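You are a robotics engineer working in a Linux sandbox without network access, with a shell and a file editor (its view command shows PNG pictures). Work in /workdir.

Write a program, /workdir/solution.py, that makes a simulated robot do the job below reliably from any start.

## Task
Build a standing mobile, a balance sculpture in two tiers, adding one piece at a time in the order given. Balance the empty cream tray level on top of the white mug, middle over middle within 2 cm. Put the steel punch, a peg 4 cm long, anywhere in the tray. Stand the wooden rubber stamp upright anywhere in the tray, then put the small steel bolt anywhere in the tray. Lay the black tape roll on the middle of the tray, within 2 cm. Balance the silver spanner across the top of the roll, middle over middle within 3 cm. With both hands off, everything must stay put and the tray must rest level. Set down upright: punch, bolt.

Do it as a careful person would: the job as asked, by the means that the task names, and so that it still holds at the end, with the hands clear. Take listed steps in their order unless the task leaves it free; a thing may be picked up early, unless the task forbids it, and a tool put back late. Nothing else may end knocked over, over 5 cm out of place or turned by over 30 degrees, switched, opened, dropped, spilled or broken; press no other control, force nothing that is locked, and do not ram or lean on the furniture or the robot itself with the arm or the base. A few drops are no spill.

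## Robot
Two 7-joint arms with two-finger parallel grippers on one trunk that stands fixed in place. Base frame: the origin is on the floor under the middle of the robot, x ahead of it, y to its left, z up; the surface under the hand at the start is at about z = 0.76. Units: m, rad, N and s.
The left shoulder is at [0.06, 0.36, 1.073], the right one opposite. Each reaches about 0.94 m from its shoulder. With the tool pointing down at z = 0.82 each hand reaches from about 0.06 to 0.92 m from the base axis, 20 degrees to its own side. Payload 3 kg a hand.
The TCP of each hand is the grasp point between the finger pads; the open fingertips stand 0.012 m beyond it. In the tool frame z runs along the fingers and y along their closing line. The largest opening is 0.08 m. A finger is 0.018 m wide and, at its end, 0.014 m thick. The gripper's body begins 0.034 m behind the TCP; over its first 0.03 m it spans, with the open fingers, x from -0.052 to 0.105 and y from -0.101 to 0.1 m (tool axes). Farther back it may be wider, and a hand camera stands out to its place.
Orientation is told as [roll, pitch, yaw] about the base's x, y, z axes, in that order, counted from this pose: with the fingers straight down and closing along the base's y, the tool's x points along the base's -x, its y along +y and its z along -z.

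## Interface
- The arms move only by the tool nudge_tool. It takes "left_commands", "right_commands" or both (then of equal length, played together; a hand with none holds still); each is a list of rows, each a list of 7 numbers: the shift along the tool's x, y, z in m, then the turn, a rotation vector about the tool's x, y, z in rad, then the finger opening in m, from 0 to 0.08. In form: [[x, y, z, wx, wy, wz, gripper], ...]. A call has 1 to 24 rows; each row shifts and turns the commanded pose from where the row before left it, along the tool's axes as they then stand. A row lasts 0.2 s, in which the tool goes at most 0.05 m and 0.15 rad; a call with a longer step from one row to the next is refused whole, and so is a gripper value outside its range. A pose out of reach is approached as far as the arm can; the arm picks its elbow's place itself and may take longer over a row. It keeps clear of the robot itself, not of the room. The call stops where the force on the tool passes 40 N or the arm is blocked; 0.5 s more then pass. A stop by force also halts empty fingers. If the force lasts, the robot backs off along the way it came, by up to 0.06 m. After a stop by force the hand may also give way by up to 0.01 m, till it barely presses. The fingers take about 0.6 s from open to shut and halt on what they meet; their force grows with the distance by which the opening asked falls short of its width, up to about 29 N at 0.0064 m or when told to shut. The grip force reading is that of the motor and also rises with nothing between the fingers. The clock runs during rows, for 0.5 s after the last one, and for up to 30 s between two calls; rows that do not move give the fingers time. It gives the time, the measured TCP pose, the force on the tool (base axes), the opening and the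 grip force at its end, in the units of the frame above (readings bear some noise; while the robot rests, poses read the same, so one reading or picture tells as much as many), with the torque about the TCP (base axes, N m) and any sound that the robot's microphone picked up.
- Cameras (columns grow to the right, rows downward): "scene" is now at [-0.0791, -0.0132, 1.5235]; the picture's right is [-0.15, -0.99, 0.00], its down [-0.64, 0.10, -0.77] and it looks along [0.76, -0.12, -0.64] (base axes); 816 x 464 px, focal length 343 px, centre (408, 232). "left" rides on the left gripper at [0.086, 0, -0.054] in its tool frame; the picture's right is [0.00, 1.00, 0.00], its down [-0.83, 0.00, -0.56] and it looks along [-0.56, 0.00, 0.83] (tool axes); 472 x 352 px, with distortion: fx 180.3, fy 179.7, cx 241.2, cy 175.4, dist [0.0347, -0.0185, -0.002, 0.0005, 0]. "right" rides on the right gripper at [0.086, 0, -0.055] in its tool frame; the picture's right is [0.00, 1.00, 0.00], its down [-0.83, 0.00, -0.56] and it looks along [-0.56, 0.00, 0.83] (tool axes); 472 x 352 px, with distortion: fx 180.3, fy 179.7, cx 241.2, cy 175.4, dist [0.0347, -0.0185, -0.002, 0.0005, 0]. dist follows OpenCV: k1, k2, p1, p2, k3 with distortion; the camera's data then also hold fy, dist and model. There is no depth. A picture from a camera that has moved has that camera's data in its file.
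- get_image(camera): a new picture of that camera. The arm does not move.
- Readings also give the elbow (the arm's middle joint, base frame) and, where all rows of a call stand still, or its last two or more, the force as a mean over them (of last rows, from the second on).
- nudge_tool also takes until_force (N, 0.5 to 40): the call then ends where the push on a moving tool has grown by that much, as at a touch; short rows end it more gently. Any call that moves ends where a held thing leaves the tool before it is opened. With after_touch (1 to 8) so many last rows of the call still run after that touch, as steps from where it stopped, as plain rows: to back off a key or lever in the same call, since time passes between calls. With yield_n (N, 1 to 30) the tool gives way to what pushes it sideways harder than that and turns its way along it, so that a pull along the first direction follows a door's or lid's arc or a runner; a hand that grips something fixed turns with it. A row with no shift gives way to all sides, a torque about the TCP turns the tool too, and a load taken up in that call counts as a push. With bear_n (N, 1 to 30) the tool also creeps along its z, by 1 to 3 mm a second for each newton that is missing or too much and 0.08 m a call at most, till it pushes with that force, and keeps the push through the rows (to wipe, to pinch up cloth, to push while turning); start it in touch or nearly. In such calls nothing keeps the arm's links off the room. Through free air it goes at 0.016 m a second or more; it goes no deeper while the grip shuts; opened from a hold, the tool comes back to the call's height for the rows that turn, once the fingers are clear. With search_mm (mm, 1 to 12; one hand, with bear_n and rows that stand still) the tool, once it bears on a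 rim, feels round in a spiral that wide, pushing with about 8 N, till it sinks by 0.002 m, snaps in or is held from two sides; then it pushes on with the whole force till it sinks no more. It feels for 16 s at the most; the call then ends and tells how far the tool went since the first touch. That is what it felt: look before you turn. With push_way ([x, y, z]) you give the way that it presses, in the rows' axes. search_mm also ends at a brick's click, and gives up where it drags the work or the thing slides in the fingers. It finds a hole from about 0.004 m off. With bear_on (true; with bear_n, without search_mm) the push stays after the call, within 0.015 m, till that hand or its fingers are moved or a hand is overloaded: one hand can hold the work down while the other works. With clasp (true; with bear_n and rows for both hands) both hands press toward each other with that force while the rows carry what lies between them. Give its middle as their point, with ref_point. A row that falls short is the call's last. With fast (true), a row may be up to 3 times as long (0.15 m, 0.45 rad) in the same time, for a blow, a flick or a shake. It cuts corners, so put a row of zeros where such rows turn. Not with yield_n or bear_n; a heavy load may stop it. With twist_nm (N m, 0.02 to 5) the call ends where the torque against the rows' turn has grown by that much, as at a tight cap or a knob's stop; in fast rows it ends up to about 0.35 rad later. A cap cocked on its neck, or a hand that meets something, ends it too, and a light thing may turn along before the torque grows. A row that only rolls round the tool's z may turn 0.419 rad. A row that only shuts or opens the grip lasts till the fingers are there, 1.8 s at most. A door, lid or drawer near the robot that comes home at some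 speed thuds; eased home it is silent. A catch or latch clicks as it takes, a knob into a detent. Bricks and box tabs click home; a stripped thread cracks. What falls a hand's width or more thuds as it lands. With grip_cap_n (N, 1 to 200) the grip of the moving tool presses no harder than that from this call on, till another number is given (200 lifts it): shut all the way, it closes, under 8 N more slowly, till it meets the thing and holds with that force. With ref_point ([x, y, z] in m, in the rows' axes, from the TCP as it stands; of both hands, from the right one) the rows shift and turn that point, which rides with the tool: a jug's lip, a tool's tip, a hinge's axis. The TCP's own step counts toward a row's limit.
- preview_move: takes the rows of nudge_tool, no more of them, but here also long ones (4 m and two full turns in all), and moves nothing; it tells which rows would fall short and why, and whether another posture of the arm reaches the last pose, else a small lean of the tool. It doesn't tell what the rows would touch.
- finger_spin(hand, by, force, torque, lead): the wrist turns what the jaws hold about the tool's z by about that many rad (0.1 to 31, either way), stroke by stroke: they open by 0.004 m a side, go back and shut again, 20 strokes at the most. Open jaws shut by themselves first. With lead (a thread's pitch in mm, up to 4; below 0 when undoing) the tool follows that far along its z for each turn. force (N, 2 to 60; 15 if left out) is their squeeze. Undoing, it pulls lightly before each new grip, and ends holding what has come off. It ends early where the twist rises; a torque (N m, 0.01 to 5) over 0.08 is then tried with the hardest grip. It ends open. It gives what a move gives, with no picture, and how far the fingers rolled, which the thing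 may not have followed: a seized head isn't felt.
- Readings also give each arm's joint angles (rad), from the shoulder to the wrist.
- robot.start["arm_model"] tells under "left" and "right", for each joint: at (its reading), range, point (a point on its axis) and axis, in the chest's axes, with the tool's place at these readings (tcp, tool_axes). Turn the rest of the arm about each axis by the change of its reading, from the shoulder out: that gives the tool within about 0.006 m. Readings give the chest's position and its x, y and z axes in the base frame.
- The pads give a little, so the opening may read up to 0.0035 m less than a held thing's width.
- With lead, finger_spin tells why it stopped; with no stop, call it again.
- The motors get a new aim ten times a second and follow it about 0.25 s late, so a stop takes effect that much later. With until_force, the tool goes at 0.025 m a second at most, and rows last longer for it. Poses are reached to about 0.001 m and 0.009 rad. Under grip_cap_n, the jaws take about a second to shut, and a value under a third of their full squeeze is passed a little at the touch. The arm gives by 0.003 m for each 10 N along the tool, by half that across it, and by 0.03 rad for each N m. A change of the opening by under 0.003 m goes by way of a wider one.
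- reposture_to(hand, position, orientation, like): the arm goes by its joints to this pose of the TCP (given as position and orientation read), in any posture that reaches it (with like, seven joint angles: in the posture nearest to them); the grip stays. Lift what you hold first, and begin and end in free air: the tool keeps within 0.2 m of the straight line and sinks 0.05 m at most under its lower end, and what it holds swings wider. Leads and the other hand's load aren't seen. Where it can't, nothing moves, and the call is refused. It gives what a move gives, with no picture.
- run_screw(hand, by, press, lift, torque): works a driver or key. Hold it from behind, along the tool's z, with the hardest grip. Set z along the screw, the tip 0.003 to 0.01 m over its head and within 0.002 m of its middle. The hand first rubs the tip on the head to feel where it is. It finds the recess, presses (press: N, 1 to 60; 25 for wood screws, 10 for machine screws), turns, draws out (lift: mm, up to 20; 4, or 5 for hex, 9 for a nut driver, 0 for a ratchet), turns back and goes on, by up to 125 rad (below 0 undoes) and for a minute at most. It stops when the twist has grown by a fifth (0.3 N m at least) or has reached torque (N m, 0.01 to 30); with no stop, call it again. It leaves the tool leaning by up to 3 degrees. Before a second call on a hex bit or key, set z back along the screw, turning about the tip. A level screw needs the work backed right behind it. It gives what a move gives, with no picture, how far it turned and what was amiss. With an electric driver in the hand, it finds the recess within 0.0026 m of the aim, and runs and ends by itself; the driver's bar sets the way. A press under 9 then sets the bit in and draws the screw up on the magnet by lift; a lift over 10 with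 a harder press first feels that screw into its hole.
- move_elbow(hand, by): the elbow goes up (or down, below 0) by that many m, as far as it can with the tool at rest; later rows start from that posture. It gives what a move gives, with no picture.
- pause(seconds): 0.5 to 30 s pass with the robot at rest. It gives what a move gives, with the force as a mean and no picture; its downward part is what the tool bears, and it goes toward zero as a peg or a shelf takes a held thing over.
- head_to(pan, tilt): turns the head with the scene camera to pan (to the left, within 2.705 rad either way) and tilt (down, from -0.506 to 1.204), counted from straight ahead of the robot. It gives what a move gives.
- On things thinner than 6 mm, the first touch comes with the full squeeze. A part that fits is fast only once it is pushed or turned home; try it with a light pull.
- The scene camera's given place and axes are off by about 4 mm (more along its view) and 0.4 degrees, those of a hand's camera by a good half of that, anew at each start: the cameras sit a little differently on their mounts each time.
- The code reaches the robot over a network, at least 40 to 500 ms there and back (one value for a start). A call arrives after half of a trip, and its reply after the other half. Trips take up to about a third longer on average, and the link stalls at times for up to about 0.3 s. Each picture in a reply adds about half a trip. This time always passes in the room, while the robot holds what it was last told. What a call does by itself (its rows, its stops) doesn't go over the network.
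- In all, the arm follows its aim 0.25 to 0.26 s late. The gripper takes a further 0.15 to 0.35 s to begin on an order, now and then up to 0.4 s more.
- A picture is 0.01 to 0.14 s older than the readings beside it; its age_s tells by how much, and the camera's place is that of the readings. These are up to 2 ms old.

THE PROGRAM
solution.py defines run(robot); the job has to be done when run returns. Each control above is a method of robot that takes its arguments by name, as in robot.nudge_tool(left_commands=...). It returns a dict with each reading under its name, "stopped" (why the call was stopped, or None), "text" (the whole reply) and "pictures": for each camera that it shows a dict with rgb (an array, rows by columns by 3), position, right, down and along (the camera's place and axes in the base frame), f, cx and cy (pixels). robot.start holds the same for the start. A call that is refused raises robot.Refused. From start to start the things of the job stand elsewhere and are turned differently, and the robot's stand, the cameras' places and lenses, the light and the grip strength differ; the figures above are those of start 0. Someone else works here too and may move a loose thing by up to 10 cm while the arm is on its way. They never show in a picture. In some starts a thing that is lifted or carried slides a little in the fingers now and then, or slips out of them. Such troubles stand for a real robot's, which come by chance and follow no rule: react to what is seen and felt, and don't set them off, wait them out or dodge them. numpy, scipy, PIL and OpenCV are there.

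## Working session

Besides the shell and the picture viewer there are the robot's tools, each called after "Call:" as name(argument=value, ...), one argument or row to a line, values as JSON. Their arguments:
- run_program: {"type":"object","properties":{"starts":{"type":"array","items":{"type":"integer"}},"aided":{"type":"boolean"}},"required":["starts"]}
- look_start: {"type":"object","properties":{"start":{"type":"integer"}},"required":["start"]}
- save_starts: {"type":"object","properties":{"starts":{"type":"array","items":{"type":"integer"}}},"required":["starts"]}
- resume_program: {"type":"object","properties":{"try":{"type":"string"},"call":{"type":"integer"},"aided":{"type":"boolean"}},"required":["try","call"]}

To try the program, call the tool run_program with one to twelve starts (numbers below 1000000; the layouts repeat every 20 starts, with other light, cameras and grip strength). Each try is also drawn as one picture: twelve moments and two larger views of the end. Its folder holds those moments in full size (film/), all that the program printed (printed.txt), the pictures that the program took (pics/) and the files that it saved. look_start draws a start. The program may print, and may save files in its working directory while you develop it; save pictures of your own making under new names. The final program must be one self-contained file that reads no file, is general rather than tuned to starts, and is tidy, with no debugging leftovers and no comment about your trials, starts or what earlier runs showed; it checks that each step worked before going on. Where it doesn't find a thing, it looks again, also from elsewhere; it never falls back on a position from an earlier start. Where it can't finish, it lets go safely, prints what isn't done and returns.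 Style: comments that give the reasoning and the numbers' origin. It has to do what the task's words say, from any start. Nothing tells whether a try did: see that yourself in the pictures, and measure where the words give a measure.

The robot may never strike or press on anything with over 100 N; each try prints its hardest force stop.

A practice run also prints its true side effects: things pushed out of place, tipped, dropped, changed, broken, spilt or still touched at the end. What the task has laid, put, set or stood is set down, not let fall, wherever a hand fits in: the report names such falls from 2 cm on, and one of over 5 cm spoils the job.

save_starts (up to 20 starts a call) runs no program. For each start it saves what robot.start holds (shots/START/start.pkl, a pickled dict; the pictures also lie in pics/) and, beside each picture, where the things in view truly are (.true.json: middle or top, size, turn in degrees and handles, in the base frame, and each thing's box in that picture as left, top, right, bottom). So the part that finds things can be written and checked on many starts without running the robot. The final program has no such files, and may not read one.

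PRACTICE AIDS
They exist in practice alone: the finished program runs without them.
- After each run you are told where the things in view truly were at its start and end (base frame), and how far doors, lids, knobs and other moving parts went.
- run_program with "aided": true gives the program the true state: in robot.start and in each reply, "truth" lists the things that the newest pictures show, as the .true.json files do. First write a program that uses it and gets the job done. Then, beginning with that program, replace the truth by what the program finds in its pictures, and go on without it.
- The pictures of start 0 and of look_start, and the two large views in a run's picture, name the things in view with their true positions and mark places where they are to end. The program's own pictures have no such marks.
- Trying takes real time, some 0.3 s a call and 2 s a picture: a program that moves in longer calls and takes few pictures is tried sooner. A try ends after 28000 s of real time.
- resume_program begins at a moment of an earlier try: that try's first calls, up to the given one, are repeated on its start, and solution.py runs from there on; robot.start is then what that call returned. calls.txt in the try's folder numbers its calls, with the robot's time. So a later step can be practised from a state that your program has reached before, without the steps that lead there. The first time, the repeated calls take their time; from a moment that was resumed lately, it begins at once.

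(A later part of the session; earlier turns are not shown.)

```bash
cd /workdir; cat src/a_geometry.py src/d_view.py
```

```text
import itertools
from collections import namedtuple

import cv2
import numpy as np
from scipy import ndimage, optimize, spatial
from scipy.spatial.transform import Rotation

# --------------------------------------------------------------------------------------
# Frames. Every pose is a 4 x 4 matrix in the base frame; lengths in m, angles in rad.
# --------------------------------------------------------------------------------------

BENCH_Z = 0.76                               # height of the work surface, from the brief
UP = np.array([0.0, 0.0, 1.0])
FINGERS_DOWN = np.diag([-1.0, 1.0, -1.0, 1.0])   # the tool's axes at roll = pitch = yaw = 0
TURNS = np.arange(24) * np.pi / 12               # the directions that are tried


def frame(position=(0, 0, 0), yaw=0.0, pitch=0.0, roll=0.0):
    pose = np.eye(4)
    cy, sy, cp, sp = np.cos(yaw), np.sin(yaw), np.cos(pitch), np.sin(pitch)
    cr, sr = np.cos(roll), np.sin(roll)
    pose[:3, :3] = [[cy * cp, cy * sp * sr - sy * cr, cy * sp * cr + sy * sr],
                    [sy * cp, sy * sp * sr + cy * cr, sy * sp * cr - cy * sr],
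                    [-sp, cp * sr, cp * cr]]
    pose[:3, 3] = position
    return pose


def tool_frame(position, yaw, pitch=0.0):
    """A tool pose. A pitch above 0 lifts the camera's side of the hand."""
    return frame(position, yaw, pitch) @ FINGERS_DOWN


def inverse(pose):
    back = np.eye(4)
    back[:3, :3] = pose[:3, :3].T
    back[:3, 3] = -pose[:3, :3].T @ pose[:3, 3]
    return back


def transform(pose, points):
    return np.asarray(points, float) @ pose[:3, :3].T + pose[:3, 3]


def shifted(pose, by):
    moved = pose.copy()
    moved[:3, 3] += by
    return moved


def at_height(pose, z):
    return shifted(pose, (z - pose[2, 3]) * UP)


def yaw_of(pose):
    """Taken from the y axis, which stays level when a tool pitches or a peg lies down."""
    return np.arctan2(-pose[..., 0, 1], pose[..., 1, 1])


def pitch_of(tool):
    return np.arctan2(tool[2, 0], -tool[2, 2])


def tilt_of(pose):
    return np.arccos(np.clip(pose[2, 2], -1, 1))


def wrap(angle):
    return (angle + np.pi) % (2 * np.pi) - np.pi


def unit(vectors):
    return vectors / np.maximum(np.linalg.norm(vectors, axis=-1, keepdims=True), 1e-9)


def heading(angle):
    return np.array([np.cos(angle), np.sin(angle), 0.0])


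def apart(a, b):
    """Horizontal distance between two poses."""
    return np.linalg.norm(a[:2, 3] - b[:2, 3])


def turn_between(a, b):
    """Rotation vector from pose a to pose b, in a's axes."""
    return Rotation.from_matrix(a[:3, :3].T @ b[:3, :3]).as_rotvec()


def between(a, b, share):
    """The pose that share of the way from a to b."""
    pose = shifted(a, share * (b[:3, 3] - a[:3, 3]))
    pose[:3, :3] = a[:3, :3] @ Rotation.from_rotvec(share * turn_between(a, b)).as_matrix()
    return pose


def lattice(low, high, spacing):
    """Points that fill a box."""
    return np.array(list(itertools.product(*[np.linspace(a, b, int(np.ceil((b - a) / spacing)) + 1)
                                             for a, b in zip(low, high)])))


# --------------------------------------------------------------------------------------
# The things. Each has its origin in the middle of its underside and its x along its
# length. Overall sizes are the things' own; the others were measured in close-ups.
# --------------------------------------------------------------------------------------

def polygon(corners, z):
    """A level loop through the corners, with points at most 5 mm apart."""
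    corners = np.asarray(corners, float)
    sides = [np.linspace(a, b, int(np.ceil(np.linalg.norm(b - a) / 0.005)), endpoint=False)
             for a, b in zip(corners, np.roll(corners, -1, 0))]
    return np.pad(np.vstack(sides), ((0, 0), (0, 1)), constant_values=z)


def circle(radius, z, x=0.0, sides=None):
    sides = sides or max(16, int(radius / 0.0007))
    return polygon([radius * heading(2 * np.pi * k / sides)[:2] + (x, 0) for k in range(sides)], z)


def box(half_x, half_y, z, corner=0.0003, x=0.0):
    hubs = np.array([(1, 1), (-1, 1), (-1, -1), (1, -1)]) * (half_x - corner, half_y - corner) + (x, 0)
    arc = np.linspace(0, 1, 5 if corner > 0.003 else 2)
    return polygon([hub + corner * heading((k + s) * np.pi / 2)[:2] for k, hub in enumerate(hubs) for s in arc], z)


def plate(thickness, *corners):
    """A flat part of the spanner, given in mm; its middle plane is 4.2 mm up."""
    return [polygon(np.divide(corners, 1000), 0.0042 + side * thickness / 2000) for side in (-1, 1)]


# parts: convex bodies, each spanned by some loops; marks: further edges, each a loop on
# the top of the part with that number.
Shape = namedtuple("Shape", "parts marks")
MUG_TOP, TRAY_FLOOR, TRAY_TOP, ROLL_TOP = 0.095, 0.004, 0.025, 0.048
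SHAPES = {
    "mug": Shape([[circle(0.037, 0), circle(0.040, MUG_TOP)],
                  [box(0.012, 0.006, 0.023, x=0.05), box(0.019, 0.006, 0.041, x=0.058),     # handle
                   box(0.019, 0.006, 0.063, x=0.058), box(0.012, 0.006, 0.078, x=0.05)]],
                 [(0, circle(0.040, MUG_TOP)), (0, circle(0.0355, MUG_TOP))]),
    "tray": Shape([[box(0.108, 0.093, 0, 0.012), box(0.110, 0.095, TRAY_TOP, 0.012)]],
                  [(0, box(0.106, 0.091, TRAY_TOP, 0.008))]),
    "punch": Shape([[box(0.011, 0.008, 0), box(0.011, 0.008, 0.009)],                        # foot
                    [circle(0.0048, 0.009), circle(0.0048, 0.0395)]],                        # shank
                   [(0, box(0.011, 0.008, 0.009)), (1, circle(0.0048, 0.0395))]),
    "stamp": Shape([[box(0.026, 0.013, 0), box(0.026, 0.013, 0.018)],                        # block
                    [circle(0.007, 0.018), circle(0.007, 0.0415)],                           # neck
                    [circle(0.007, 0.0415), circle(0.0132, 0.057), circle(0.0075, 0.070)]],  # knob
                   []),
    "bolt": Shape([[circle(0.0076, 0, sides=6), circle(0.0076, 0.0052, sides=6)],            # head
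                   [circle(0.004, 0.0052), circle(0.004, 0.026)]],                           # shank
                  [(1, circle(0.004, 0.026))]),
    "roll": Shape([[circle(0.0575, 0), circle(0.0575, ROLL_TOP)]],
                  [(0, circle(radius, ROLL_TOP)) for radius in (0.0575, 0.0412, 0.038)]),    # with its core
    "spanner": Shape([[circle(0.0105, 0, -0.0765), circle(0.0105, 0.0084, -0.0765)],         # ring
                      plate(3, (-68, 6.5), (-68, -6.5), (41, -6.7), (41, 6.7)),              # shaft
                      plate(3, (39, 6.6), (39, -6.6), (64, -10), (68, -4), (66, 8.3)),       # its flare
                      plate(5, (59, 5.5), (82, 11), (78, 14.5), (72, 15.3), (64, 12.5)),     # jaws
                      plate(5, (60, -9), (70, -14), (78, -12.5), (83, -9), (86, -3.3))],
                     [(0, circle(0.007, 0.0084, -0.0765))]),
}
SHAFT_UNDER = 0.0027                                     # the spanner's shaft, over its ring's face
PIECES = ("punch", "stamp", "bolt", "roll", "spanner")   # what goes on the tray, in order
STEPS = ("tray",) + PIECES
RIMS = {name: np.vstack(sum(shape.parts, []) + [loop for _, loop in shape.marks]) for name, shape in SHAPES.items()}


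def resting(name, pitch=0.0, roll=0.0):
    """A thing tipped by these angles, with its middle over the origin and lying on z = 0."""
    pose = frame(pitch=pitch, roll=roll)
    points = transform(pose, RIMS[name])
    offset = -(points.min(0) + points.max(0)) / 2
    return shifted(pose, [offset[0], offset[1], -points[:, 2].min()])


# How a thing may rest: as it should, or as after a fall. A fallen peg lies on its foot's
# edge and its tip, or stands on its tip; the spanner may stand on edge or lie on its other face.
RESTS = {name: [np.eye(4)] for name in SHAPES}
RESTS["punch"] += [resting("punch", roll=1.675), resting("punch", pitch=1.771), resting("punch", roll=np.pi)]
RESTS["stamp"] += [resting("stamp", roll=np.pi / 2), resting("stamp", pitch=1.89)]
RESTS["bolt"] += [resting("bolt", roll=1.68), resting("bolt", roll=np.pi)]
RESTS["spanner"] += [resting("spanner", roll=roll) for roll in (np.pi, np.pi / 2, -np.pi / 2)]
PEGS = ("punch", "bolt")


def rest_of(name, pose):
    return max(RESTS[name], key=lambda rest: rest[2, :3] @ pose[2, :3])


def fallen(pose):
    """Whether a thing lies on its side, or leans."""
    return abs(pose[2, 2]) < 0.94


def upright(name, pose):
    """Either face of the spanner will do."""
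    return not fallen(pose) and (pose[2, 2] > 0 or name == "spanner")


def extent(name, pose):
    """The heights of a thing's lowest and highest points."""
    heights = transform(pose, RIMS[name])[:, 2]
    return heights.min(), heights.max()


def middle(name, pose):
    """The point under a thing's middle, on what carries it."""
    place = transform(pose, RIMS[name][:, 2].max() / 2 * UP)
    return np.array([place[0], place[1], extent(name, pose)[0]])


def raised(name, pose):
    """Whether a thing is up on the mug or on what that carries."""
    return extent(name, pose)[0] > BENCH_Z + MUG_TOP / 2


def without(things, *names):
    return {name: pose for name, pose in things.items() if name not in names}


def level_under(name, place, things):
    """The height at which a thing comes to rest that is let go over this place."""
    def over(other, radius):
        return other in things and np.linalg.norm(place[:2] - things[other][:2, 3]) < radius
    if name == "tray":
        return BENCH_Z + MUG_TOP * over("mug", 0.13)
    if name == "spanner" and over("roll", 0.055):
        return things["roll"][2, 3] + ROLL_TOP - SHAFT_UNDER
    if name != "mug" and "tray" in things and in_tray(things["tray"], place + UP):
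        return things["tray"][2, 3] + TRAY_FLOOR
    return BENCH_Z


def in_tray(tray, points):
    """Which points are inside the tray's walls, or above there."""
    local = transform(inverse(tray), points)
    return (np.abs(local[..., 0]) < 0.106) & (np.abs(local[..., 1]) < 0.091) & (local[..., 2] > 0.001)


def obstacle_points(things):
    """The things' edges, each continued down to the bench: a hand comes from above, so
    it can't use the space under an overhang."""
    points = np.vstack([transform(pose, RIMS[name]) for name, pose in things.items()]
                       + [np.zeros((0, 3))])
    cells, index = np.unique(np.round(points[:, :2] / 0.003), axis=0, return_inverse=True)
    tops = np.zeros(len(cells))
    np.maximum.at(tops, index.ravel(), points[:, 2])
    columns = np.c_[cells * 0.003, tops]
    layers = np.vstack([columns - drop * UP for drop in np.arange(0, 0.18, 0.025)])
    return layers[layers[:, 2] > BENCH_Z]


# --------------------------------------------------------------------------------------
# Pictures, and fitting the things' shapes to the edges in them.
# --------------------------------------------------------------------------------------

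# A finger as the hand camera sees it, in mm: across the finger, out from the pad's face,
# along the tool. First as three convex pieces, each between two sections (half width,
# inner face, outer face, place); then as the straight edges that always stand out.
FINGER_PIECES = [((9.5, 0.3, 14.7, 10), (9.5, 0.3, 14.7, -7)), ((9.5, 7, 16, -6), (10.5, 17, 27, -22)),
                 ((10.5, 11, 27, -22), (10.5, 11, 27, -36))]
FINGER_LINES = [((9, 0, 9.2), (9, 14, 9.2)), ((9, 14, 9.2), (9, 14, -6)), ((9, 9, 9.2), (9, 9, -6)),
                ((9, 15.3, -6.2), (9, 26.2, -22)), ((9, 8, -6), (-9, 8, -6)), ((-9, 8, -6), (-9, 0, -6))]

Fit = namedtuple("Fit", "score seen pose")


def camera_pose(picture):
    pose = frame(picture["position"])
    pose[:3, :3] = np.transpose([picture[key] for key in ("right", "down", "along")])
    return pose


class View:
    """One picture with its camera's pose; arm is the arm that carries the camera, if any."""

    def __init__(self, picture, camera, arm=None):
        self.rgb = np.asarray(picture["rgb"], np.float32)
        self.eye, self.axes = camera[:3, 3], camera[:3, :3].T
        self.focal = np.array([picture["f"], picture.get("fy", picture["f"])])
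        self.centre = np.array([picture["cx"], picture["cy"]]) - 0.5    # counted to a pixel's middle
        self.lens = np.array(picture.get("dist", np.zeros(5)), float)
        self.size = np.array(self.rgb.shape[1::-1])
        self.open = np.pad(np.ones(self.size[::-1] - 6, np.float32), 3)   # 1 where it shows the room
        self.on_hand = arm is not None
        if arm:
            self.blank_hand(arm)
        self.fields = {0: self.edge_field()}
        self.colours = colours(self)

    def blank_hand(self, arm):
        body = self.project(transform(arm.tool, [(0.009, 0.06, -0.032)]))
        self.open[int(body[0, 1]):] = 0
        for side, piece in itertools.product((-1, 1), FINGER_PIECES):
            corners = [(x * half, side * (500 * arm.gap + y), z)
                       for half, inner, outer, z in piece for x in (-1, 1) for y in (inner, outer)]
            pixels = self.project(transform(arm.tool, np.divide(corners, 1000)))
            cv2.fillConvexPoly(self.open, cv2.convexHull(pixels.round().astype(np.int32)), 0)

    def project(self, points):
        """Pixels of points; those behind the camera or far out of view come out as -1000."""
        local = (points - self.eye) @ self.axes.T
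        depth = np.maximum(local[..., 2], 1e-3)
        x, y = local[..., 0] / depth, local[..., 1] / depth
        k1, k2, p1, p2, k3 = self.lens
        r2 = np.minimum(x * x + y * y, 4.0)
        radial = 1 + r2 * (k1 + r2 * (k2 + r2 * k3))
        pixels = np.stack([x * radial + 2 * p1 * x * y + p2 * (r2 + 2 * x * x),
                           y * radial + p1 * (r2 + 2 * y * y) + 2 * p2 * x * y], -1) * self.focal + self.centre
        pixels[r2 >= 3.6] = -1000
        return pixels

    @staticmethod
    def sample(image, pixels):
        flat = np.asarray(pixels, np.float32).reshape(-1, 2)
        padded = np.pad(flat, ((0, -len(flat) % 1024), (0, 0))).reshape(-1, 1024, 2)
        values = cv2.remap(image, padded, None, cv2.INTER_LINEAR)
        return values.reshape(-1, *image.shape[2:])[:len(flat)].reshape(pixels.shape[:-1] + image.shape[2:])

    def edge_field(self):
        """The direction of each edge as a vector of twice its angle, so that it doesn't matter
        which side is lighter. Its length is about 1 on any clear edge, whatever its contrast."""
        levels = cv2.GaussianBlur(np.log(self.rgb + 25), (0, 0), 0.6)
        gx, gy = (cv2.Sobel(levels, cv2.CV_32F, *order) / 8 for order in ((1, 0), (0, 1)))
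        xx, xy, yy = (gx * gx).sum(2), (gx * gy).sum(2), (gy * gy).sum(2)
        strength = np.sqrt(xx + yy) + 1e-6
        peak = cv2.dilate(strength, np.ones((3, 3)))
        floor = max(0.03, 3 * np.median(strength))      # what grain alone gives
        scale = self.open / strength / np.hypot(peak, floor)
        return np.dstack([(xx - yy) * scale, 2 * xy * scale]).astype(np.float32)

    def field(self, level):
        """The edges, spread over about 2 ** level / 2 pixels."""
        if level not in self.fields:
            self.fields[level] = cv2.GaussianBlur(self.fields[0], (0, 0), 2 ** level / 2)
        return self.fields[level]


def shadow(eye, points):
    """Where points appear on a level plane 1 m under an eye: a picture without lens or
    border, for telling what hides what."""
    return (points[:, :2] - eye[:2]) / np.maximum(eye[2] - points[:, 2:], 0.003)


def contour(eye, part, pose):
    """The loop round a convex part as the eye sees it."""
    points = transform(pose, np.vstack(part))
    return points[cv2.convexHull(shadow(eye, points).astype(np.float32), returnPoints=False)[:, 0]]


def covers(eye, loop, points, margin):
    """Which points appear inside a convex loop, by more than margin (m)."""
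    corners, spots = shadow(eye, loop), shadow(eye, points)
    inward = unit(np.roll(corners, -1, 0) - corners) @ np.array([[0, 1], [-1, 0]])
    depth = (spots @ inward.T - np.sum(corners * inward, 1)).min(1)
    return depth * (eye[2] - points[:, 2]) > margin


def along(loop, spacing):
    """Evenly spaced points on a loop, and its direction at each."""
    sides = np.roll(loop, -1, 0) - loop
    ends = np.cumsum(np.linalg.norm(sides, axis=1))
    count = max(14, int(ends[-1] / spacing))
    marks = (np.arange(count) + 0.5) * ends[-1] / count
    k = np.searchsorted(ends, marks)
    directions = unit(sides[k])
    return loop[k] + sides[k] - directions * (ends[k] - marks)[:, None], directions


def screen(eye, name, pose, things):
    """A test for which points of a thing are hidden by the others: by those on a higher
    level, by nearer ones on the same level, and by the walls of the tray that it is in."""
    def rank(name, pose):
        return extent(name, pose)[0], np.linalg.norm(pose[:2, 3] - eye[:2])
    z, distance = rank(name, pose)
    loops, window = [], None
    for other, other_pose in things.items():
        other_z, other_distance = rank(other, other_pose)
        if other != name and (other_z > z + 0.003 or (other_z > z - 0.003 and other_distance < distance)):
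            loops += [contour(eye, part, other_pose) for part in SHAPES[other].parts]
    if name != "tray" and "tray" in things and in_tray(things["tray"], middle(name, pose)):
        window = contour(eye, [SHAPES["tray"].marks[0][1]], things["tray"])

    def hidden(points):
        result = np.zeros(len(points), bool)
        for loop in loops:
            result |= covers(eye, loop, points, -0.002)
        if window is not None:
            result |= (points[:, 2] < window[0, 2]) & ~covers(eye, window, points, -0.003)
        return result
    return hidden


def edges(view, name, pose, hidden=None):
    """The edges that a thing shows to the camera: points, directions, and whether each is in sight."""
    shape = SHAPES[name]
    loops = [contour(view.eye, part, pose) for part in shape.parts]
    distances = np.array([np.linalg.norm(loop.mean(0) - view.eye) for loop in loops])
    marks = [(k, transform(pose, loop)) for k, loop in shape.marks]
    marks = [(k, loop) for k, loop in marks if (view.eye - loop[0]) @ pose[:3, 2] > 0]
    spacing = np.ptp(RIMS[name], axis=0).max() / 28
    samples = [along(loop, spacing) for loop in loops + [loop for _, loop in marks]]
    owner = np.repeat(list(range(len(loops))) + [k for k, _ in marks], [len(points) for points, _ in samples])
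    points, directions = (np.vstack(column) for column in zip(*samples))
    shown = np.ones(len(points), bool)
    for k, loop in enumerate(loops):
        # The mug's and the spanner's parts run into each other with no edge between them.
        behind = owner != k if name == "spanner" else owner > k if name == "mug" else distances[owner] > distances[k]
        if behind.any():
            shown &= ~(behind & covers(view.eye, loop, points, 0.0003))
    points, directions = points[shown], directions[shown]
    in_sight = view.sample(view.open, view.project(points)) > 0.99
    return points, directions, in_sight & ~hidden(points) if hidden else in_sight


def moved(pose, motion, hub):
    """A pose after a motion: a shift and a rotation vector about the hub."""
    change = frame(hub + motion[:3])
    change[:3, :3] = Rotation.from_rotvec(motion[3:]).as_matrix()
    return change @ frame(-hub) @ pose


def fit_edges(view, edges_at, pose, freedoms, hub=None, rounds=6):
    """The pose within the freedoms (rows of greatest motions about the hub) whose edges best
    match the picture. Each round tries a grid of motions on edges blurred to suit the grid,
    and leaves the next round a little more than one grid step to search."""
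    freedoms = np.array(freedoms, float)
    used, left = np.zeros(len(freedoms)), np.ones(len(freedoms))
    steps = 5 if len(freedoms) < 4 else 3
    for _ in range(rounds):
        points, directions, in_sight = edges_at(pose)
        if in_sight.sum() < 10:
            return Fit(0.0, 0.0, pose)
        points, directions, pivot = points[in_sight], directions[in_sight], pose[:3, 3] if hub is None else hub
        pixels = view.project(points)
        dx, dy = unit(view.project(points + 0.001 * directions) - pixels).T
        normals = np.c_[dy * dy - dx * dx, -2 * dx * dy].astype(np.float32)
        speeds = freedoms[:, None, :3] + np.cross(freedoms[:, None, 3:], points - pivot)
        slopes = 100 * (view.project(points + 0.01 * speeds) - pixels)
        spans = left * np.percentile(np.linalg.norm(slopes, axis=2), 75, axis=1)
        # A blur of more than a fourteenth of its size would wipe a small thing out.
        steps = int(np.clip(14 * spans.max() / np.ptp(pixels, axis=0).max(), steps, 3 * steps))
        mesh = max(spans.max() / steps, 0.25)      # of the grid, in pixels
        counts = np.ceil(spans / mesh - 1e-6).clip(1, steps).astype(int)
        grid = left * np.array(list(itertools.product(*[np.linspace(-1, 1, 2 * n + 1) for n in counts])))
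        grid = grid[np.abs(used + grid).max(1) < 1.4]
        field = view.field(int(np.clip(np.log2(mesh) + 0.8, 0, 5)))
        values = view.sample(field, pixels + np.tensordot(grid, slopes, 1))
        scores = values.reshape(len(grid), -1) @ normals.ravel() / len(points)
        # The second term keeps a thing where it was along a freedom that the picture doesn't tell.
        best = np.argmax(scores - 0.003 * np.sum((used + grid) ** 2, 1))
        pose, used = moved(pose, grid[best] @ freedoms, pivot), used + grid[best]
        if mesh == 0.25:
            break
        left, steps = left * np.minimum(1.3 / counts, 1), 3
    return Fit(scores[best], in_sight.mean(), pose)


def sliding(shift, turn):
    """The freedoms of a thing on a level surface."""
    return [(shift, 0, 0, 0, 0, 0), (0, shift, 0, 0, 0, 0)] + [(0, 0, 0, 0, 0, turn)] * (turn > 0)


def camera_on_hand(picture, arm):
    """A hand camera's pose in the tool frame. Its given place is off by up to 6 mm, so it is
    measured against the fingers in the picture."""
    lines = np.array([[(x, side * (500 * arm.gap + y), z) for x, y, z in line]
                      for side in (-1, 1) for line in FINGER_LINES]) / 1000
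    points = np.linspace(lines[:, 0], lines[:, 1], 12)[1:-1]
    directions = np.broadcast_to(unit(lines[:, 1] - lines[:, 0]), points.shape).reshape(-1, 3)
    view = View(picture, camera_pose(picture))
    fit = fit_edges(view, lambda pose: (transform(pose, points.reshape(-1, 3)), directions @ pose[:3, :3].T,
                                        np.ones(len(directions), bool)),
                    arm.tool, np.c_[view.axes * [[0.006], [0.006], [0.012]], np.zeros((3, 3))])
    return inverse(fit.pose if fit.score > 0.4 else arm.tool) @ camera_pose(picture)


class Bench:
    """What is known of the bench top, on a 5 mm grid."""

    CELL, CORNER, SHAPE = 0.005, np.array([-0.3, -1.3]), (280, 520)
    GRID = np.dstack([np.indices(SHAPE).transpose(1, 2, 0) * CELL + CORNER, np.full(SHAPE, BENCH_Z)])

    def __init__(self):
        self.bare = np.zeros(self.SHAPE, bool)      # seen green, or covered by a thing of the job
        self.top = np.zeros(self.SHAPE, bool)       # within the bench's edges

    def add(self, view):
        red, green, blue = cv2.GaussianBlur(view.rgb, (0, 0), 1.0).transpose(2, 0, 1)
        is_green = ((green > 1.25 * red + 4) & (green > blue)).astype(np.float32)
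        self.bare |= view.sample(is_green * view.open, view.project(self.GRID)) > 0.9
        patches, count = ndimage.label(self.bare)
        if count:       # an arm may cut the bench in two in a picture; small patches are something else
            areas = np.bincount(patches[self.bare])
            self.top = self.outline(self.GRID[areas[patches] > 0.2 * areas.max()])

    def outline(self, points, margin=0.0):
        """The cells within the convex hull of the points, widened by the margin."""
        corners = cv2.convexHull(np.round((points[:, 1::-1] - self.CORNER[::-1]) / self.CELL * 8).astype(np.int32))
        mask = cv2.fillConvexPoly(np.zeros(self.SHAPE, np.uint8), corners, 1, shift=3)
        return cv2.polylines(mask, [corners], True, 1, max(round(2 * margin / self.CELL), 1), shift=3) > 0

    def at(self, values, points):
        """The values of a map under the points."""
        cells = np.round((np.asarray(points)[..., :2] - self.CORNER) / self.CELL).astype(int)
        cells = np.clip(cells, 0, np.array(self.SHAPE) - 1)
        return values[cells[..., 0], cells[..., 1]]

    def clutter(self):
        """Where something else stands on the bench; specks of glare are left out."""
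        return ndimage.binary_opening(self.top & ~self.bare, np.ones((3, 3)))

    def covered_by(self, things):
        cells = np.zeros(self.SHAPE, bool)
        for name, pose in things.items():
            cells |= self.outline(transform(pose, RIMS[name]))
        return cells

    def room(self, blocked):
        """A map of the distance to the nearest blocked cell."""
        return cv2.distanceTransform((~blocked).astype(np.uint8), cv2.DIST_L2, 5) * self.CELL

    def relief(self, things, margin):
        """A map of the heights to be cleared, each widened by the margin. The clutter within
        reach is up to 45 mm high. The raised tray gets a wider berth: what slips out of
        a hand climbing beside it should land where a hand fits in."""
        heights = np.where(self.room(self.clutter()) < 0.01, 0.045, 0.0)
        for name, pose in things.items():
            for part in SHAPES[name].parts:
                points = transform(pose, np.vstack(part))
                cells = self.outline(points, margin * (2.5 if name == "tray" and raised(name, pose) else 1))
                heights[cells] = np.maximum(heights[cells], points[:, 2].max() - BENCH_Z)
        return heights
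```

```bash
cd /workdir; cat src/d2_find.py src/b_arm.py
```

```text
# --------------------------------------------------------------------------------------
# Finding a thing: its colour gives places to try, its edges decide.
# --------------------------------------------------------------------------------------

# colour: the map in which it makes a blob; size: that blob's radius; period: the turn after
# which it looks the same (0 if round); least: the edge score from which a fit counts, set
# between what the thing itself and what other things score; share: the least part of its
# outline that has its colour (polished steel mirrors the bench, the roll is mostly black).
Look = namedtuple("Look", "colour size period least share")
LOOKS = {"tray": Look("pale", 0.070, np.pi, 0.55, 0.75), "mug": Look("pale", 0.035, 2 * np.pi, 0.50, 0.7),
         "roll": Look("wood", 0.035, 0, 0.45, 0.0), "stamp": Look("wood", 0.018, np.pi, 0.40, 0.4),
         "spanner": Look("pale", 0.040, 2 * np.pi, 0.38, 0.3), "punch": Look("pale", 0.010, np.pi, 0.40, 0.05),
         "bolt": Look("pale", 0.007, np.pi / 3, 0.27, 0.05)}
STEEL = ("spanner", "punch", "bolt")


def ramp(values, low, high):
    return np.clip((values - low) / (high - low), 0, 1)


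def colours(view):
    """How much each pixel looks like the green bench, like wood or card, or pale. Ratios
    make this independent of the light."""
    red, green, blue = cv2.GaussianBlur(view.rgb, (0, 0), 0.7).transpose(2, 0, 1)
    bench = ramp((green - red) / (green + red + 20), 0.06, 0.14) * ramp(green / (blue + 1), 0.85, 1.0)
    wood = ramp((red - blue) / (red + blue + 20), 0.10, 0.18) * (red > green)
    level = np.median(green[bench > 0.9]) if np.any(bench > 0.9) else 100
    pale = (1 - bench) * (1 - wood) * ramp(green / level, 0.4, 0.8)
    return {name: (values * view.open).astype(np.float32) for name, values in dict(bench=bench, wood=wood, pale=pale).items()}


def silhouette(view, things, grow=0):
    """1 where the things appear, widened by so many pixels."""
    mask = np.zeros(view.open.shape, np.uint8)
    for name, pose in things.items():
        for part in SHAPES[name].parts:
            pixels = view.project(along(contour(view.eye, part, pose), 0.002)[0])
            pixels = pixels[pixels[:, 0] > -1000]
            if len(pixels) > 2:
                cv2.fillConvexPoly(mask, cv2.convexHull((4 * pixels).round().astype(np.int32)), 1, shift=2)
    return cv2.dilate(mask, cv2.getStructuringElement(cv2.MORPH_ELLIPSE, (2 * grow + 1,) * 2))


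def colouring(view, name, pose, things):
    """The share of each colour inside a thing's outline, and of bench in a band round it."""
    per_mm = 0.001 * view.focal[0] / max((pose[:3, 3] - view.eye) @ view.axes[2], 0.02)
    body = silhouette(view, {name: pose})
    distance = cv2.distanceTransform(1 - body, cv2.DIST_L2, 3)
    free = (view.open > 0) & (silhouette(view, without(things, name), 2) == 0)
    inside, band = free & (body > 0), free & (distance > 1.2 + per_mm) & (distance < 2.5 + 8 * per_mm)
    shares = {colour: values[inside].sum() / max(inside.sum(), 1) for colour, values in view.colours.items()}
    return shares, view.colours["bench"][band].sum() / max(band.sum(), 1)


def fit_thing(view, name, pose, things, shift, turn=0.12, rounds=6):
    """The best fit of a thing that may have slid and turned so far on its level."""
    hidden = screen(view.eye, name, pose, things)
    return fit_edges(view, lambda pose: edges(view, name, pose, hidden), pose,
                     sliding(shift, turn if LOOKS[name].period else 0), middle(name, pose), rounds)


def merit(fit):
    """A fit's score, less where little of the thing is in sight: few edges fit anywhere."""
    return fit.score * min(fit.seen / 0.6, 1)


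def poses_near(view, name, spot, things, shift, rests):
    """The best fitting poses of a thing near a spot, however it is turned: one in each posture."""
    for rest in rests:
        period = 2 * np.pi if fallen(rest) else LOOKS[name].period
        count = max(int(np.ceil(period / 0.45)), 1)
        rough = [fit_thing(view, name, frame(spot, yaw) @ rest, things, shift, period / count / 2, 2)
                 for yaw in np.linspace(0, period, count, endpoint=False)]
        fine = [fit_thing(view, name, fit.pose, things, shift / 4) for fit in sorted(rough, key=merit)[-3:]]
        yield max(fine, key=merit).pose


def best_fit(views, name, poses, things):
    """The pose that the views agree on best. A mishap has to show clearly; most of all a spanner
    on edge, whose outline is little more than a line and fits along any straight edge."""
    def agreed(pose):
        fits = [fit_thing(view, name, pose, things, 0.002) for view in views]
        doubt = 0.0 if upright(name, pose) else 0.12 if name == "spanner" else 0.02
        return fits[-1]._replace(score=np.mean([fit.score for fit in fits]) - doubt)
    return max(map(agreed, poses), key=merit)


def fit_leaning(view, poses):
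    """The best fit of a tray that leans on the mug, from the likeliest of these poses. Free to
    tilt, its edges would fit the shadows inside it as well, so only its pale outline is used."""
    patches, _ = ndimage.label(ndimage.binary_opening(view.colours["pale"] > 0.5, np.ones((5, 5))))
    middles = view.project(np.array([pose[:3, 3] for pose in poses]))
    votes = np.bincount(ndimage.map_coordinates(patches, middles.T[::-1], order=0), minlength=2)
    pale = ndimage.binary_fill_holes(patches == 1 + np.argmax(votes[1:]))
    depth = ndimage.distance_transform_edt(pale) - ndimage.distance_transform_edt(~pale)

    def overlap(pose):
        body = silhouette(view, {"tray": pose}) * view.open > 0
        return np.sum(body & pale) / max(np.sum(body | pale), 1)

    def refined(pose):
        for scale in (10, 3, 1):        # pixels of misfit from which a point counts less
            points = along(contour(view.eye, SHAPES["tray"].parts[0], pose), 0.008)[0]
            points = points[view.sample(view.open, view.project(points)) > 0.99]
            if len(points) < 30:
                return Fit(0.0, 0.0, pose)

            def misfit(motion):
                pixels = view.project(transform(moved(np.eye(4), motion, pose[:3, 3]), points))
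                return ndimage.map_coordinates(depth, pixels.T[::-1], order=1, mode="nearest")
            most = np.repeat([0.03, 0.3], 3)
            best = optimize.least_squares(misfit, np.zeros(6), bounds=(-most, most), x_scale=most,
                                          loss="cauchy", f_scale=scale, max_nfev=20)
            pose = moved(pose, best.x, pose[:3, 3])
        return fit_thing(view, "tray", pose, {}, 0.001, 0.005)
    return max(map(refined, sorted(poses, key=overlap)[-10:]), key=lambda fit: overlap(fit.pose))


def leaning_poses(mug):
    """Poses of a tray that has tipped over the mug's rim, and slid down to the bench or been
    caught by the handle."""
    poses = [frame(mug[:3, 3] + 0.04 * heading(yaw) + MUG_TOP * UP, yaw, tilt) @ frame((slid, 0, 0), turn)
             for yaw in TURNS for tilt in (0.5, 0.7, 0.9, 1.1) for slid in (0.0, 0.04, 0.08) for turn in TURNS[:12:3]]
    return [pose for pose in poses if extent("tray", pose)[0] > BENCH_Z - 0.015]


def seeds(view, name, things, region, count=5):
    """Places on the bench at which the picture has a blob of the thing's colour and size."""
    look, unknown = LOOKS[name], 1 - silhouette(view, without(things, name), 2)
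    pixels = view.project(Bench.GRID + RIMS[name][:, 2].max() / 2 * UP)
    plan = view.sample(view.colours[look.colour] * unknown, pixels)
    if name in STEEL:       # small and slim: where the bench is mostly covered, it is something else
        clutter = view.sample((view.open - view.colours["bench"] - view.colours["wood"]) * unknown, pixels)
        plan *= ramp(cv2.GaussianBlur(clutter, (0, 0), 0.02 / Bench.CELL), 0.55, 0.3)
    sigma = 0.7 * look.size / Bench.CELL
    blob = cv2.GaussianBlur(plan, (0, 0), sigma) - cv2.GaussianBlur(plan, (0, 0), 2.5 * sigma)
    peaks = (blob == ndimage.maximum_filter(blob, 2 * int(sigma) + 3)) & region & (blob > 0.01)
    return list(Bench.GRID[peaks][np.argsort(-blob[peaks])[:count]])


def seeds_in_tray(view, name, things, count=3):
    """Places on the tray's floor at which the picture has something darker than the floor."""
    tray = things["tray"]
    cells = np.dstack([*np.meshgrid(np.linspace(-0.1, 0.1, 101), np.linspace(-0.085, 0.085, 86)), np.full((86, 101), TRAY_FLOOR)])
    floor = transform(tray, cells)
    pixels = view.project(floor + 0.004 * UP)
    pieces = {other: things[other] for other in PIECES if other in things and other != name}
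    free = view.sample(view.open * (1 - silhouette(view, pieces, 2)), pixels) > 0.9
    if not free.any():
        return []
    blue = view.sample(view.rgb, pixels)[..., 2]
    dark = free * ramp(blue / np.median(blue[free]), 0.8, 0.5)
    blob = cv2.GaussianBlur(dark, (0, 0), 350 * LOOKS[name].size)
    peaks = (blob == ndimage.maximum_filter(blob, 11)) & (blob > 0.02)
    return list(floor[peaks][np.argsort(-blob[peaks])[:count]])


def plausible(view, name, fit, things):
    """Whether a fit is good enough, and has the right colours, to be the thing."""
    look = LOOKS[name]
    if merit(fit) < look.least * (1 if view.on_hand else 0.8):      # the head's picture is coarser
        return False
    if any(np.linalg.norm(middle(name, fit.pose) - middle(other, pose)) < 0.015 and not {name, other} & {"tray", "roll"}
           for other, pose in without(things, name).items()):
        return False
    if name == "tray" and view.on_hand and raised(name, fit.pose) and not fallen(fit.pose):
        return fit.score > 0.65         # a level tray fits to 0.73 or more, a tipped one to 0.57 at most
    if name in PEGS and extent(name, fit.pose)[0] > BENCH_Z + 0.002:    # the tray's own edges fit a peg astride its wall
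        return in_tray(things["tray"], transform(fit.pose, RIMS[name]) + UP).mean() > 0.75
    if extent(name, fit.pose)[0] > BENCH_Z + 0.002:     # the colours are for things on the bench
        return True
    inside, bench_around = colouring(view, name, fit.pose, things)
    return inside[look.colour] >= look.share and (name not in STEEL or bench_around > 0.6)


def search(view, name, things, region, rests):
    """The plausible fits of a thing in a picture."""
    spots = seeds(view, name, things, region)
    if name in PIECES and "tray" in things and not fallen(things["tray"]):
        spots += seeds_in_tray(view, name, things)
    base = {"tray": "mug", "spanner": "roll"}.get(name)
    if base in things:
        spots.append(at_height(things[base], level_under(name, things[base][:3, 3], things))[:3, 3])
    shift = {"tray": 0.04, "roll": 0.055}.get(name, max(LOOKS[name].size, 0.014))   # how far off a seed may be
    fits = [best_fit([view], name, poses_near(view, name, spot, things, shift, rests), things) for spot in spots]
    if name == "tray" and "mug" in things and not any(plausible(view, name, fit, things) for fit in fits):
        fits = [fit_leaning(view, leaning_poses(things["mug"]))]
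    return [fit for fit in fits if plausible(view, name, fit, things)]


def fit_held(view, name, pose, tool):
    """Where a thing hangs in the fingers, given where it should. It may have slid down or
    swung; that is believed only if it fits clearly better, as the hand shades the thing."""
    across = tool[:3, 1]

    def fit(sunk, sink, swing):
        freedoms = [(0, 0, sink, 0, 0, 0), (0, 0, 0, *swing * across), (0, 0, 0, *0.6 * swing * np.cross(across, UP)),
                    (0, 0, 0, 0, 0, 0.1)]
        return fit_edges(view, lambda pose: edges(view, name, pose), shifted(pose, -sunk * UP), freedoms, tool[:3, 3])
    slid = max((fit(sunk, 0.005, 0.15) for sunk in (0.004, 0.013, 0.022)), key=lambda fit: fit.score)
    return slid.pose if slid.score > fit(0, 0.002, 0.04).score + 0.14 else pose


# --------------------------------------------------------------------------------------
# The arms: what they reach, what they would touch, and how they are moved.
# --------------------------------------------------------------------------------------

HANDS = ("left", "right")
SIDE = {"left": 1.0, "right": -1.0}
SHOULDER = {hand: np.array([0.06, 0.36 * SIDE[hand], 1.073]) for hand in HANDS}
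# Link lengths from robot.start["arm_model"].
UPPER_ARM, FOREARM, WRIST_OFFSET, WRIST_BACK = 0.3266, 0.3928, 0.088, 0.207
# The last joint's range, counted toward the arm's own side, less 0.3 rad because the arm
# swings its elbow as it likes.
TWIST_RANGE = (-3.35, 1.78)
WIDE_OPEN = 0.08


def other_hand(hand):
    return HANDS[hand == "left"]


def arm_posture(hand, tools):
    """Elbow-up posture for each tool pose: (reachable, stretch, twist, wrist, elbow)."""
    z_axis = tools[:, :3, 2]
    top = tools[:, :3, 3] - WRIST_BACK * z_axis
    forearm = radial = unit((top - SHOULDER[hand]) * [1, 1, 0])
    for _ in range(4):
        outward = unit(forearm - z_axis * np.sum(forearm * z_axis, 1, keepdims=True))
        wrist = top - WRIST_OFFSET * outward
        span = np.linalg.norm(wrist - SHOULDER[hand], axis=1, keepdims=True)
        line = (wrist - SHOULDER[hand]) / span
        above = unit(UP - line * line[:, 2:])
        foot = (UPPER_ARM ** 2 - FOREARM ** 2 + span ** 2) / (2 * span)
        rise = np.sqrt(np.maximum(UPPER_ARM ** 2 - foot ** 2, 0))
        elbow = SHOULDER[hand] + foot * line + rise * above
        # The wrist's offset continues the forearm; where that points along the tool, the
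        # arm keeps the offset radial by swinging its elbow.
        forearm = unit(wrist - elbow) + 0.3 * radial
    twist = SIDE[hand] * np.arctan2(-np.sum(outward * tools[:, :3, 1], 1),
                                    -np.sum(outward * tools[:, :3, 0], 1))
    twist = wrap(twist - np.mean(TWIST_RANGE)) + np.mean(TWIST_RANGE)
    span = span[:, 0]
    # From shoulder to wrist the arm spans 0.719 m when straight and about 0.25 m when folded.
    reachable = ((span > 0.27) & (span < 0.705) & (np.sum(outward * radial, 1) > 0.6)
                 & (twist > TWIST_RANGE[0]) & (twist < TWIST_RANGE[1]))
    return reachable, span, twist, wrist, elbow


def hand_boxes(opening):
    """The hand as boxes (lowest corner, highest corner) in the tool frame."""
    boxes = [((-0.052, -0.101, -0.105), (0.040, 0.101, -0.034)),    # body
             ((0.030, -0.030, -0.105), (0.105, 0.030, -0.034)),     # camera and its bracket
             ((-0.055, -0.055, -0.270), (0.055, 0.055, -0.105))]    # flange and last link
    # A finger: its tip, then two steps for the slope out to its root.
    for half_width, inner, outer, z0, z1 in ((0.009, 0.0, 0.014, -0.004, 0.012),
                                             (0.010, 0.003, 0.020, -0.016, -0.004),
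                                             (0.011, 0.008, 0.027, -0.034, -0.016)):
        near, far = opening / 2 + inner, opening / 2 + outer
        boxes += [((-half_width, near, z0), (half_width, far, z1)),
                  ((-half_width, -far, z0), (half_width, -near, z1))]
    return np.array(boxes)


def hand_points(opening):
    return np.vstack([lattice(low, high, 0.025) for low, high in hand_boxes(opening)])


def box_distance(points, boxes):
    """Smallest signed distance from any of the points to any of the boxes."""
    if len(points) == 0:
        return np.inf
    middle, half = boxes.mean(1), (boxes[:, 1] - boxes[:, 0]) / 2
    over = np.abs(points[:, None] - middle) - half
    return (np.linalg.norm(np.maximum(over, 0), axis=2) + np.minimum(over.max(2), 0)).min()


def hand_clearance(tool, opening, points):
    local = transform(inverse(tool), points)
    return box_distance(local[np.abs(local[:, :2]).max(1) < 0.14], hand_boxes(opening))


def body_height(tool):
    """How far a leaning hand's body and camera are above the bench. Their corners are
    rounded off; these points were measured by touch."""
    return transform(tool, [(-0.052, 0, -0.045), (0.077, 0, -0.034), (0.105, 0, -0.054)])[:, 2].min() - BENCH_Z


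def link_clearance(wrist, elbow, points):
    """Distance from the wrist and forearm, taken as 0.12 m thick and 0.22 m wide."""
    points = points[points[:, 2] > wrist[2] - 0.12]
    if len(points) == 0:
        return np.inf
    along = unit(elbow - wrist)
    across = unit(np.cross(UP, along))
    local = (points - wrist) @ np.array([along, across, np.cross(along, across)]).T
    return np.linalg.norm(local - np.clip(local, [0, -0.05, 0], [FOREARM, 0.05, 0]), axis=1).min() - 0.06


class Trouble(Exception):
    """A step didn't work; the job goes on from a new look at the things concerned."""


class Dropped(Trouble):
    """The thing in the hand has left it."""


class Blocked(Trouble):
    """An arm met something or didn't get where it was sent."""


class Impasse(Trouble):
    """A thing can't be found, or there is no way to move it as things stand."""

    def __init__(self, name, reason):
        super().__init__(f"the {name} {reason}")
        self.name = name


class Arm:
    """One arm. Each move starts from the measured pose, so errors don't add up."""

    def __init__(self, robot, hand):
        self.robot, self.hand = robot, hand
        self.opening = WIDE_OPEN
        self.load = self.held = None    # the thing in the hand, and its pose in the tool frame
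        self.read(robot.start)
        self.camera = camera_on_hand(robot.start["pictures"][hand], self)

    def read(self, reply):
        roll, pitch, yaw = reply[self.hand + "_orientation"]
        self.tool = frame(reply[self.hand + "_position"], yaw, pitch, roll) @ FINGERS_DOWN
        self.gap = reply[self.hand + "_finger_gap"]
        self.twist = reply[self.hand + "_joint angles"][6]

    def empty(self):
        """The thinnest thing held, the tray's wall, keeps the fingers 3.7 mm apart."""
        return self.gap < 0.002

    def send(self, motions, **options):
        """Runs rows of motion; gives the reason if they were stopped."""
        rows = [[float(v) for v in motion] + [float(self.opening)] for motion in motions]
        try:
            reply = self.robot.nudge_tool(**{self.hand + "_commands": rows}, **options)
        except self.robot.Refused as refusal:
            raise Blocked(f"a move of the {self.hand} hand was refused: {refusal}")
        self.read(reply)
        lost = "left the tool" in (reply["stopped"] or "")
        if self.load and (lost or self.empty()):
            raise Dropped(f"the {self.load} slipped out of the hand")
        # A loss at the very end of one call stops the next in its first row.
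        return self.send(motions, **options) if lost else reply["stopped"]

    def follow(self, poses, step, **options):
        """Runs through the poses at up to step m and 0.13 rad a row. Speeding up and slowing
        down over three rows halves the error at the end and is gentle on the load."""
        poses = [self.tool, *poses]
        cost = np.cumsum([0] + [max(np.linalg.norm(b[:3, 3] - a[:3, 3]) / step,
                                    np.linalg.norm(turn_between(a, b)) / 0.13, 1e-6)
                                for a, b in zip(poses, poses[1:])])
        calls = int(np.ceil(cost[-1] / 20))
        count = int(np.ceil(cost[-1] / calls)) + 3
        speeds = np.minimum(np.minimum(np.arange(count) + 1, np.arange(count, 0, -1)), 4)
        for call in range(calls):
            rows, before = [], self.tool
            for mark in (call + np.cumsum(speeds) / speeds.sum()) / calls * cost[-1]:
                k = min(np.searchsorted(cost, mark), len(poses) - 1)
                after = between(poses[k - 1], poses[k], (mark - cost[k - 1]) / (cost[k] - cost[k - 1]))
                rows.append([*transform(inverse(before), after[:3, 3]), *turn_between(before, after)])
                before = after
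            stopped = self.send(rows, **options)
            if stopped:
                raise Blocked(f"the {self.hand} hand was {stopped}")
            if (np.linalg.norm(self.tool[:3, 3] - before[:3, 3]) > 0.012
                    or np.linalg.norm(turn_between(self.tool, before)) > 0.08):
                raise Blocked(f"the {self.hand} hand fell short of its aim")

    def go(self, aim, step=0.03, **options):
        self.follow([aim], step, **options)

    def rise_to(self, z, step=0.03):
        if z > self.tool[2, 3] + 0.002:
            self.go(at_height(self.tool, z), step)

    def settle(self, aim, step, **options):
        """Goes to the aim and trims away the millimetre or two by which a move misses."""
        for _ in range(4):
            if (np.linalg.norm(self.tool[:3, 3] - aim[:3, 3]) < 0.0008
                    and np.linalg.norm(turn_between(self.tool, aim)) < 0.01):
                return
            self.go(aim, step, **options)

    def arc_to(self, aim, bulge=0.0):
        """Poses along a path in polar coordinates about the shoulder: between two reachable
        poses it stays reachable, and the wrist turns the way that avoids its stop."""
        def polar(tool, twist):
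            dx, dy = tool[:2, 3] - SHOULDER[self.hand][:2]
            azimuth = np.arctan2(dy, dx)
            guess = SIDE[self.hand] * twist
            turn = guess + wrap(yaw_of(tool) - azimuth - guess)
            return np.array([np.hypot(dx, dy), azimuth, tool[2, 3], turn, pitch_of(tool)])
        stages = np.linspace(polar(self.tool, self.twist), polar(aim, arm_posture(self.hand, aim[None])[2][0]), 61)
        stages[:, 0] += bulge * np.sin(np.linspace(0, np.pi, 61))
        return np.array([tool_frame(SHOULDER[self.hand] * [1, 1, 0] + radius * heading(azimuth) + z * UP,
                                    azimuth + turn, pitch) for radius, azimuth, z, turn, pitch in stages])

    def set_fingers(self, opening):
        self.opening = opening
        self.send([[0] * 6] * 2)

    def feel_down(self, z, step=0.001, force=0.6):
        """Goes straight down, to the height z at most; tells whether it touched something.
        0.6 N is just over the sensor's noise, and half of what tips the empty tray."""
        depth = self.tool[2, 3] - z
        count = max(int(np.ceil(depth / step)), 1)
        row = [*(self.tool[:3, :3].T @ (-depth / count * UP)), 0, 0, 0]
        return any(self.send([row] * min(24, count - first), until_force=force) for first in range(0, count, 24))
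```

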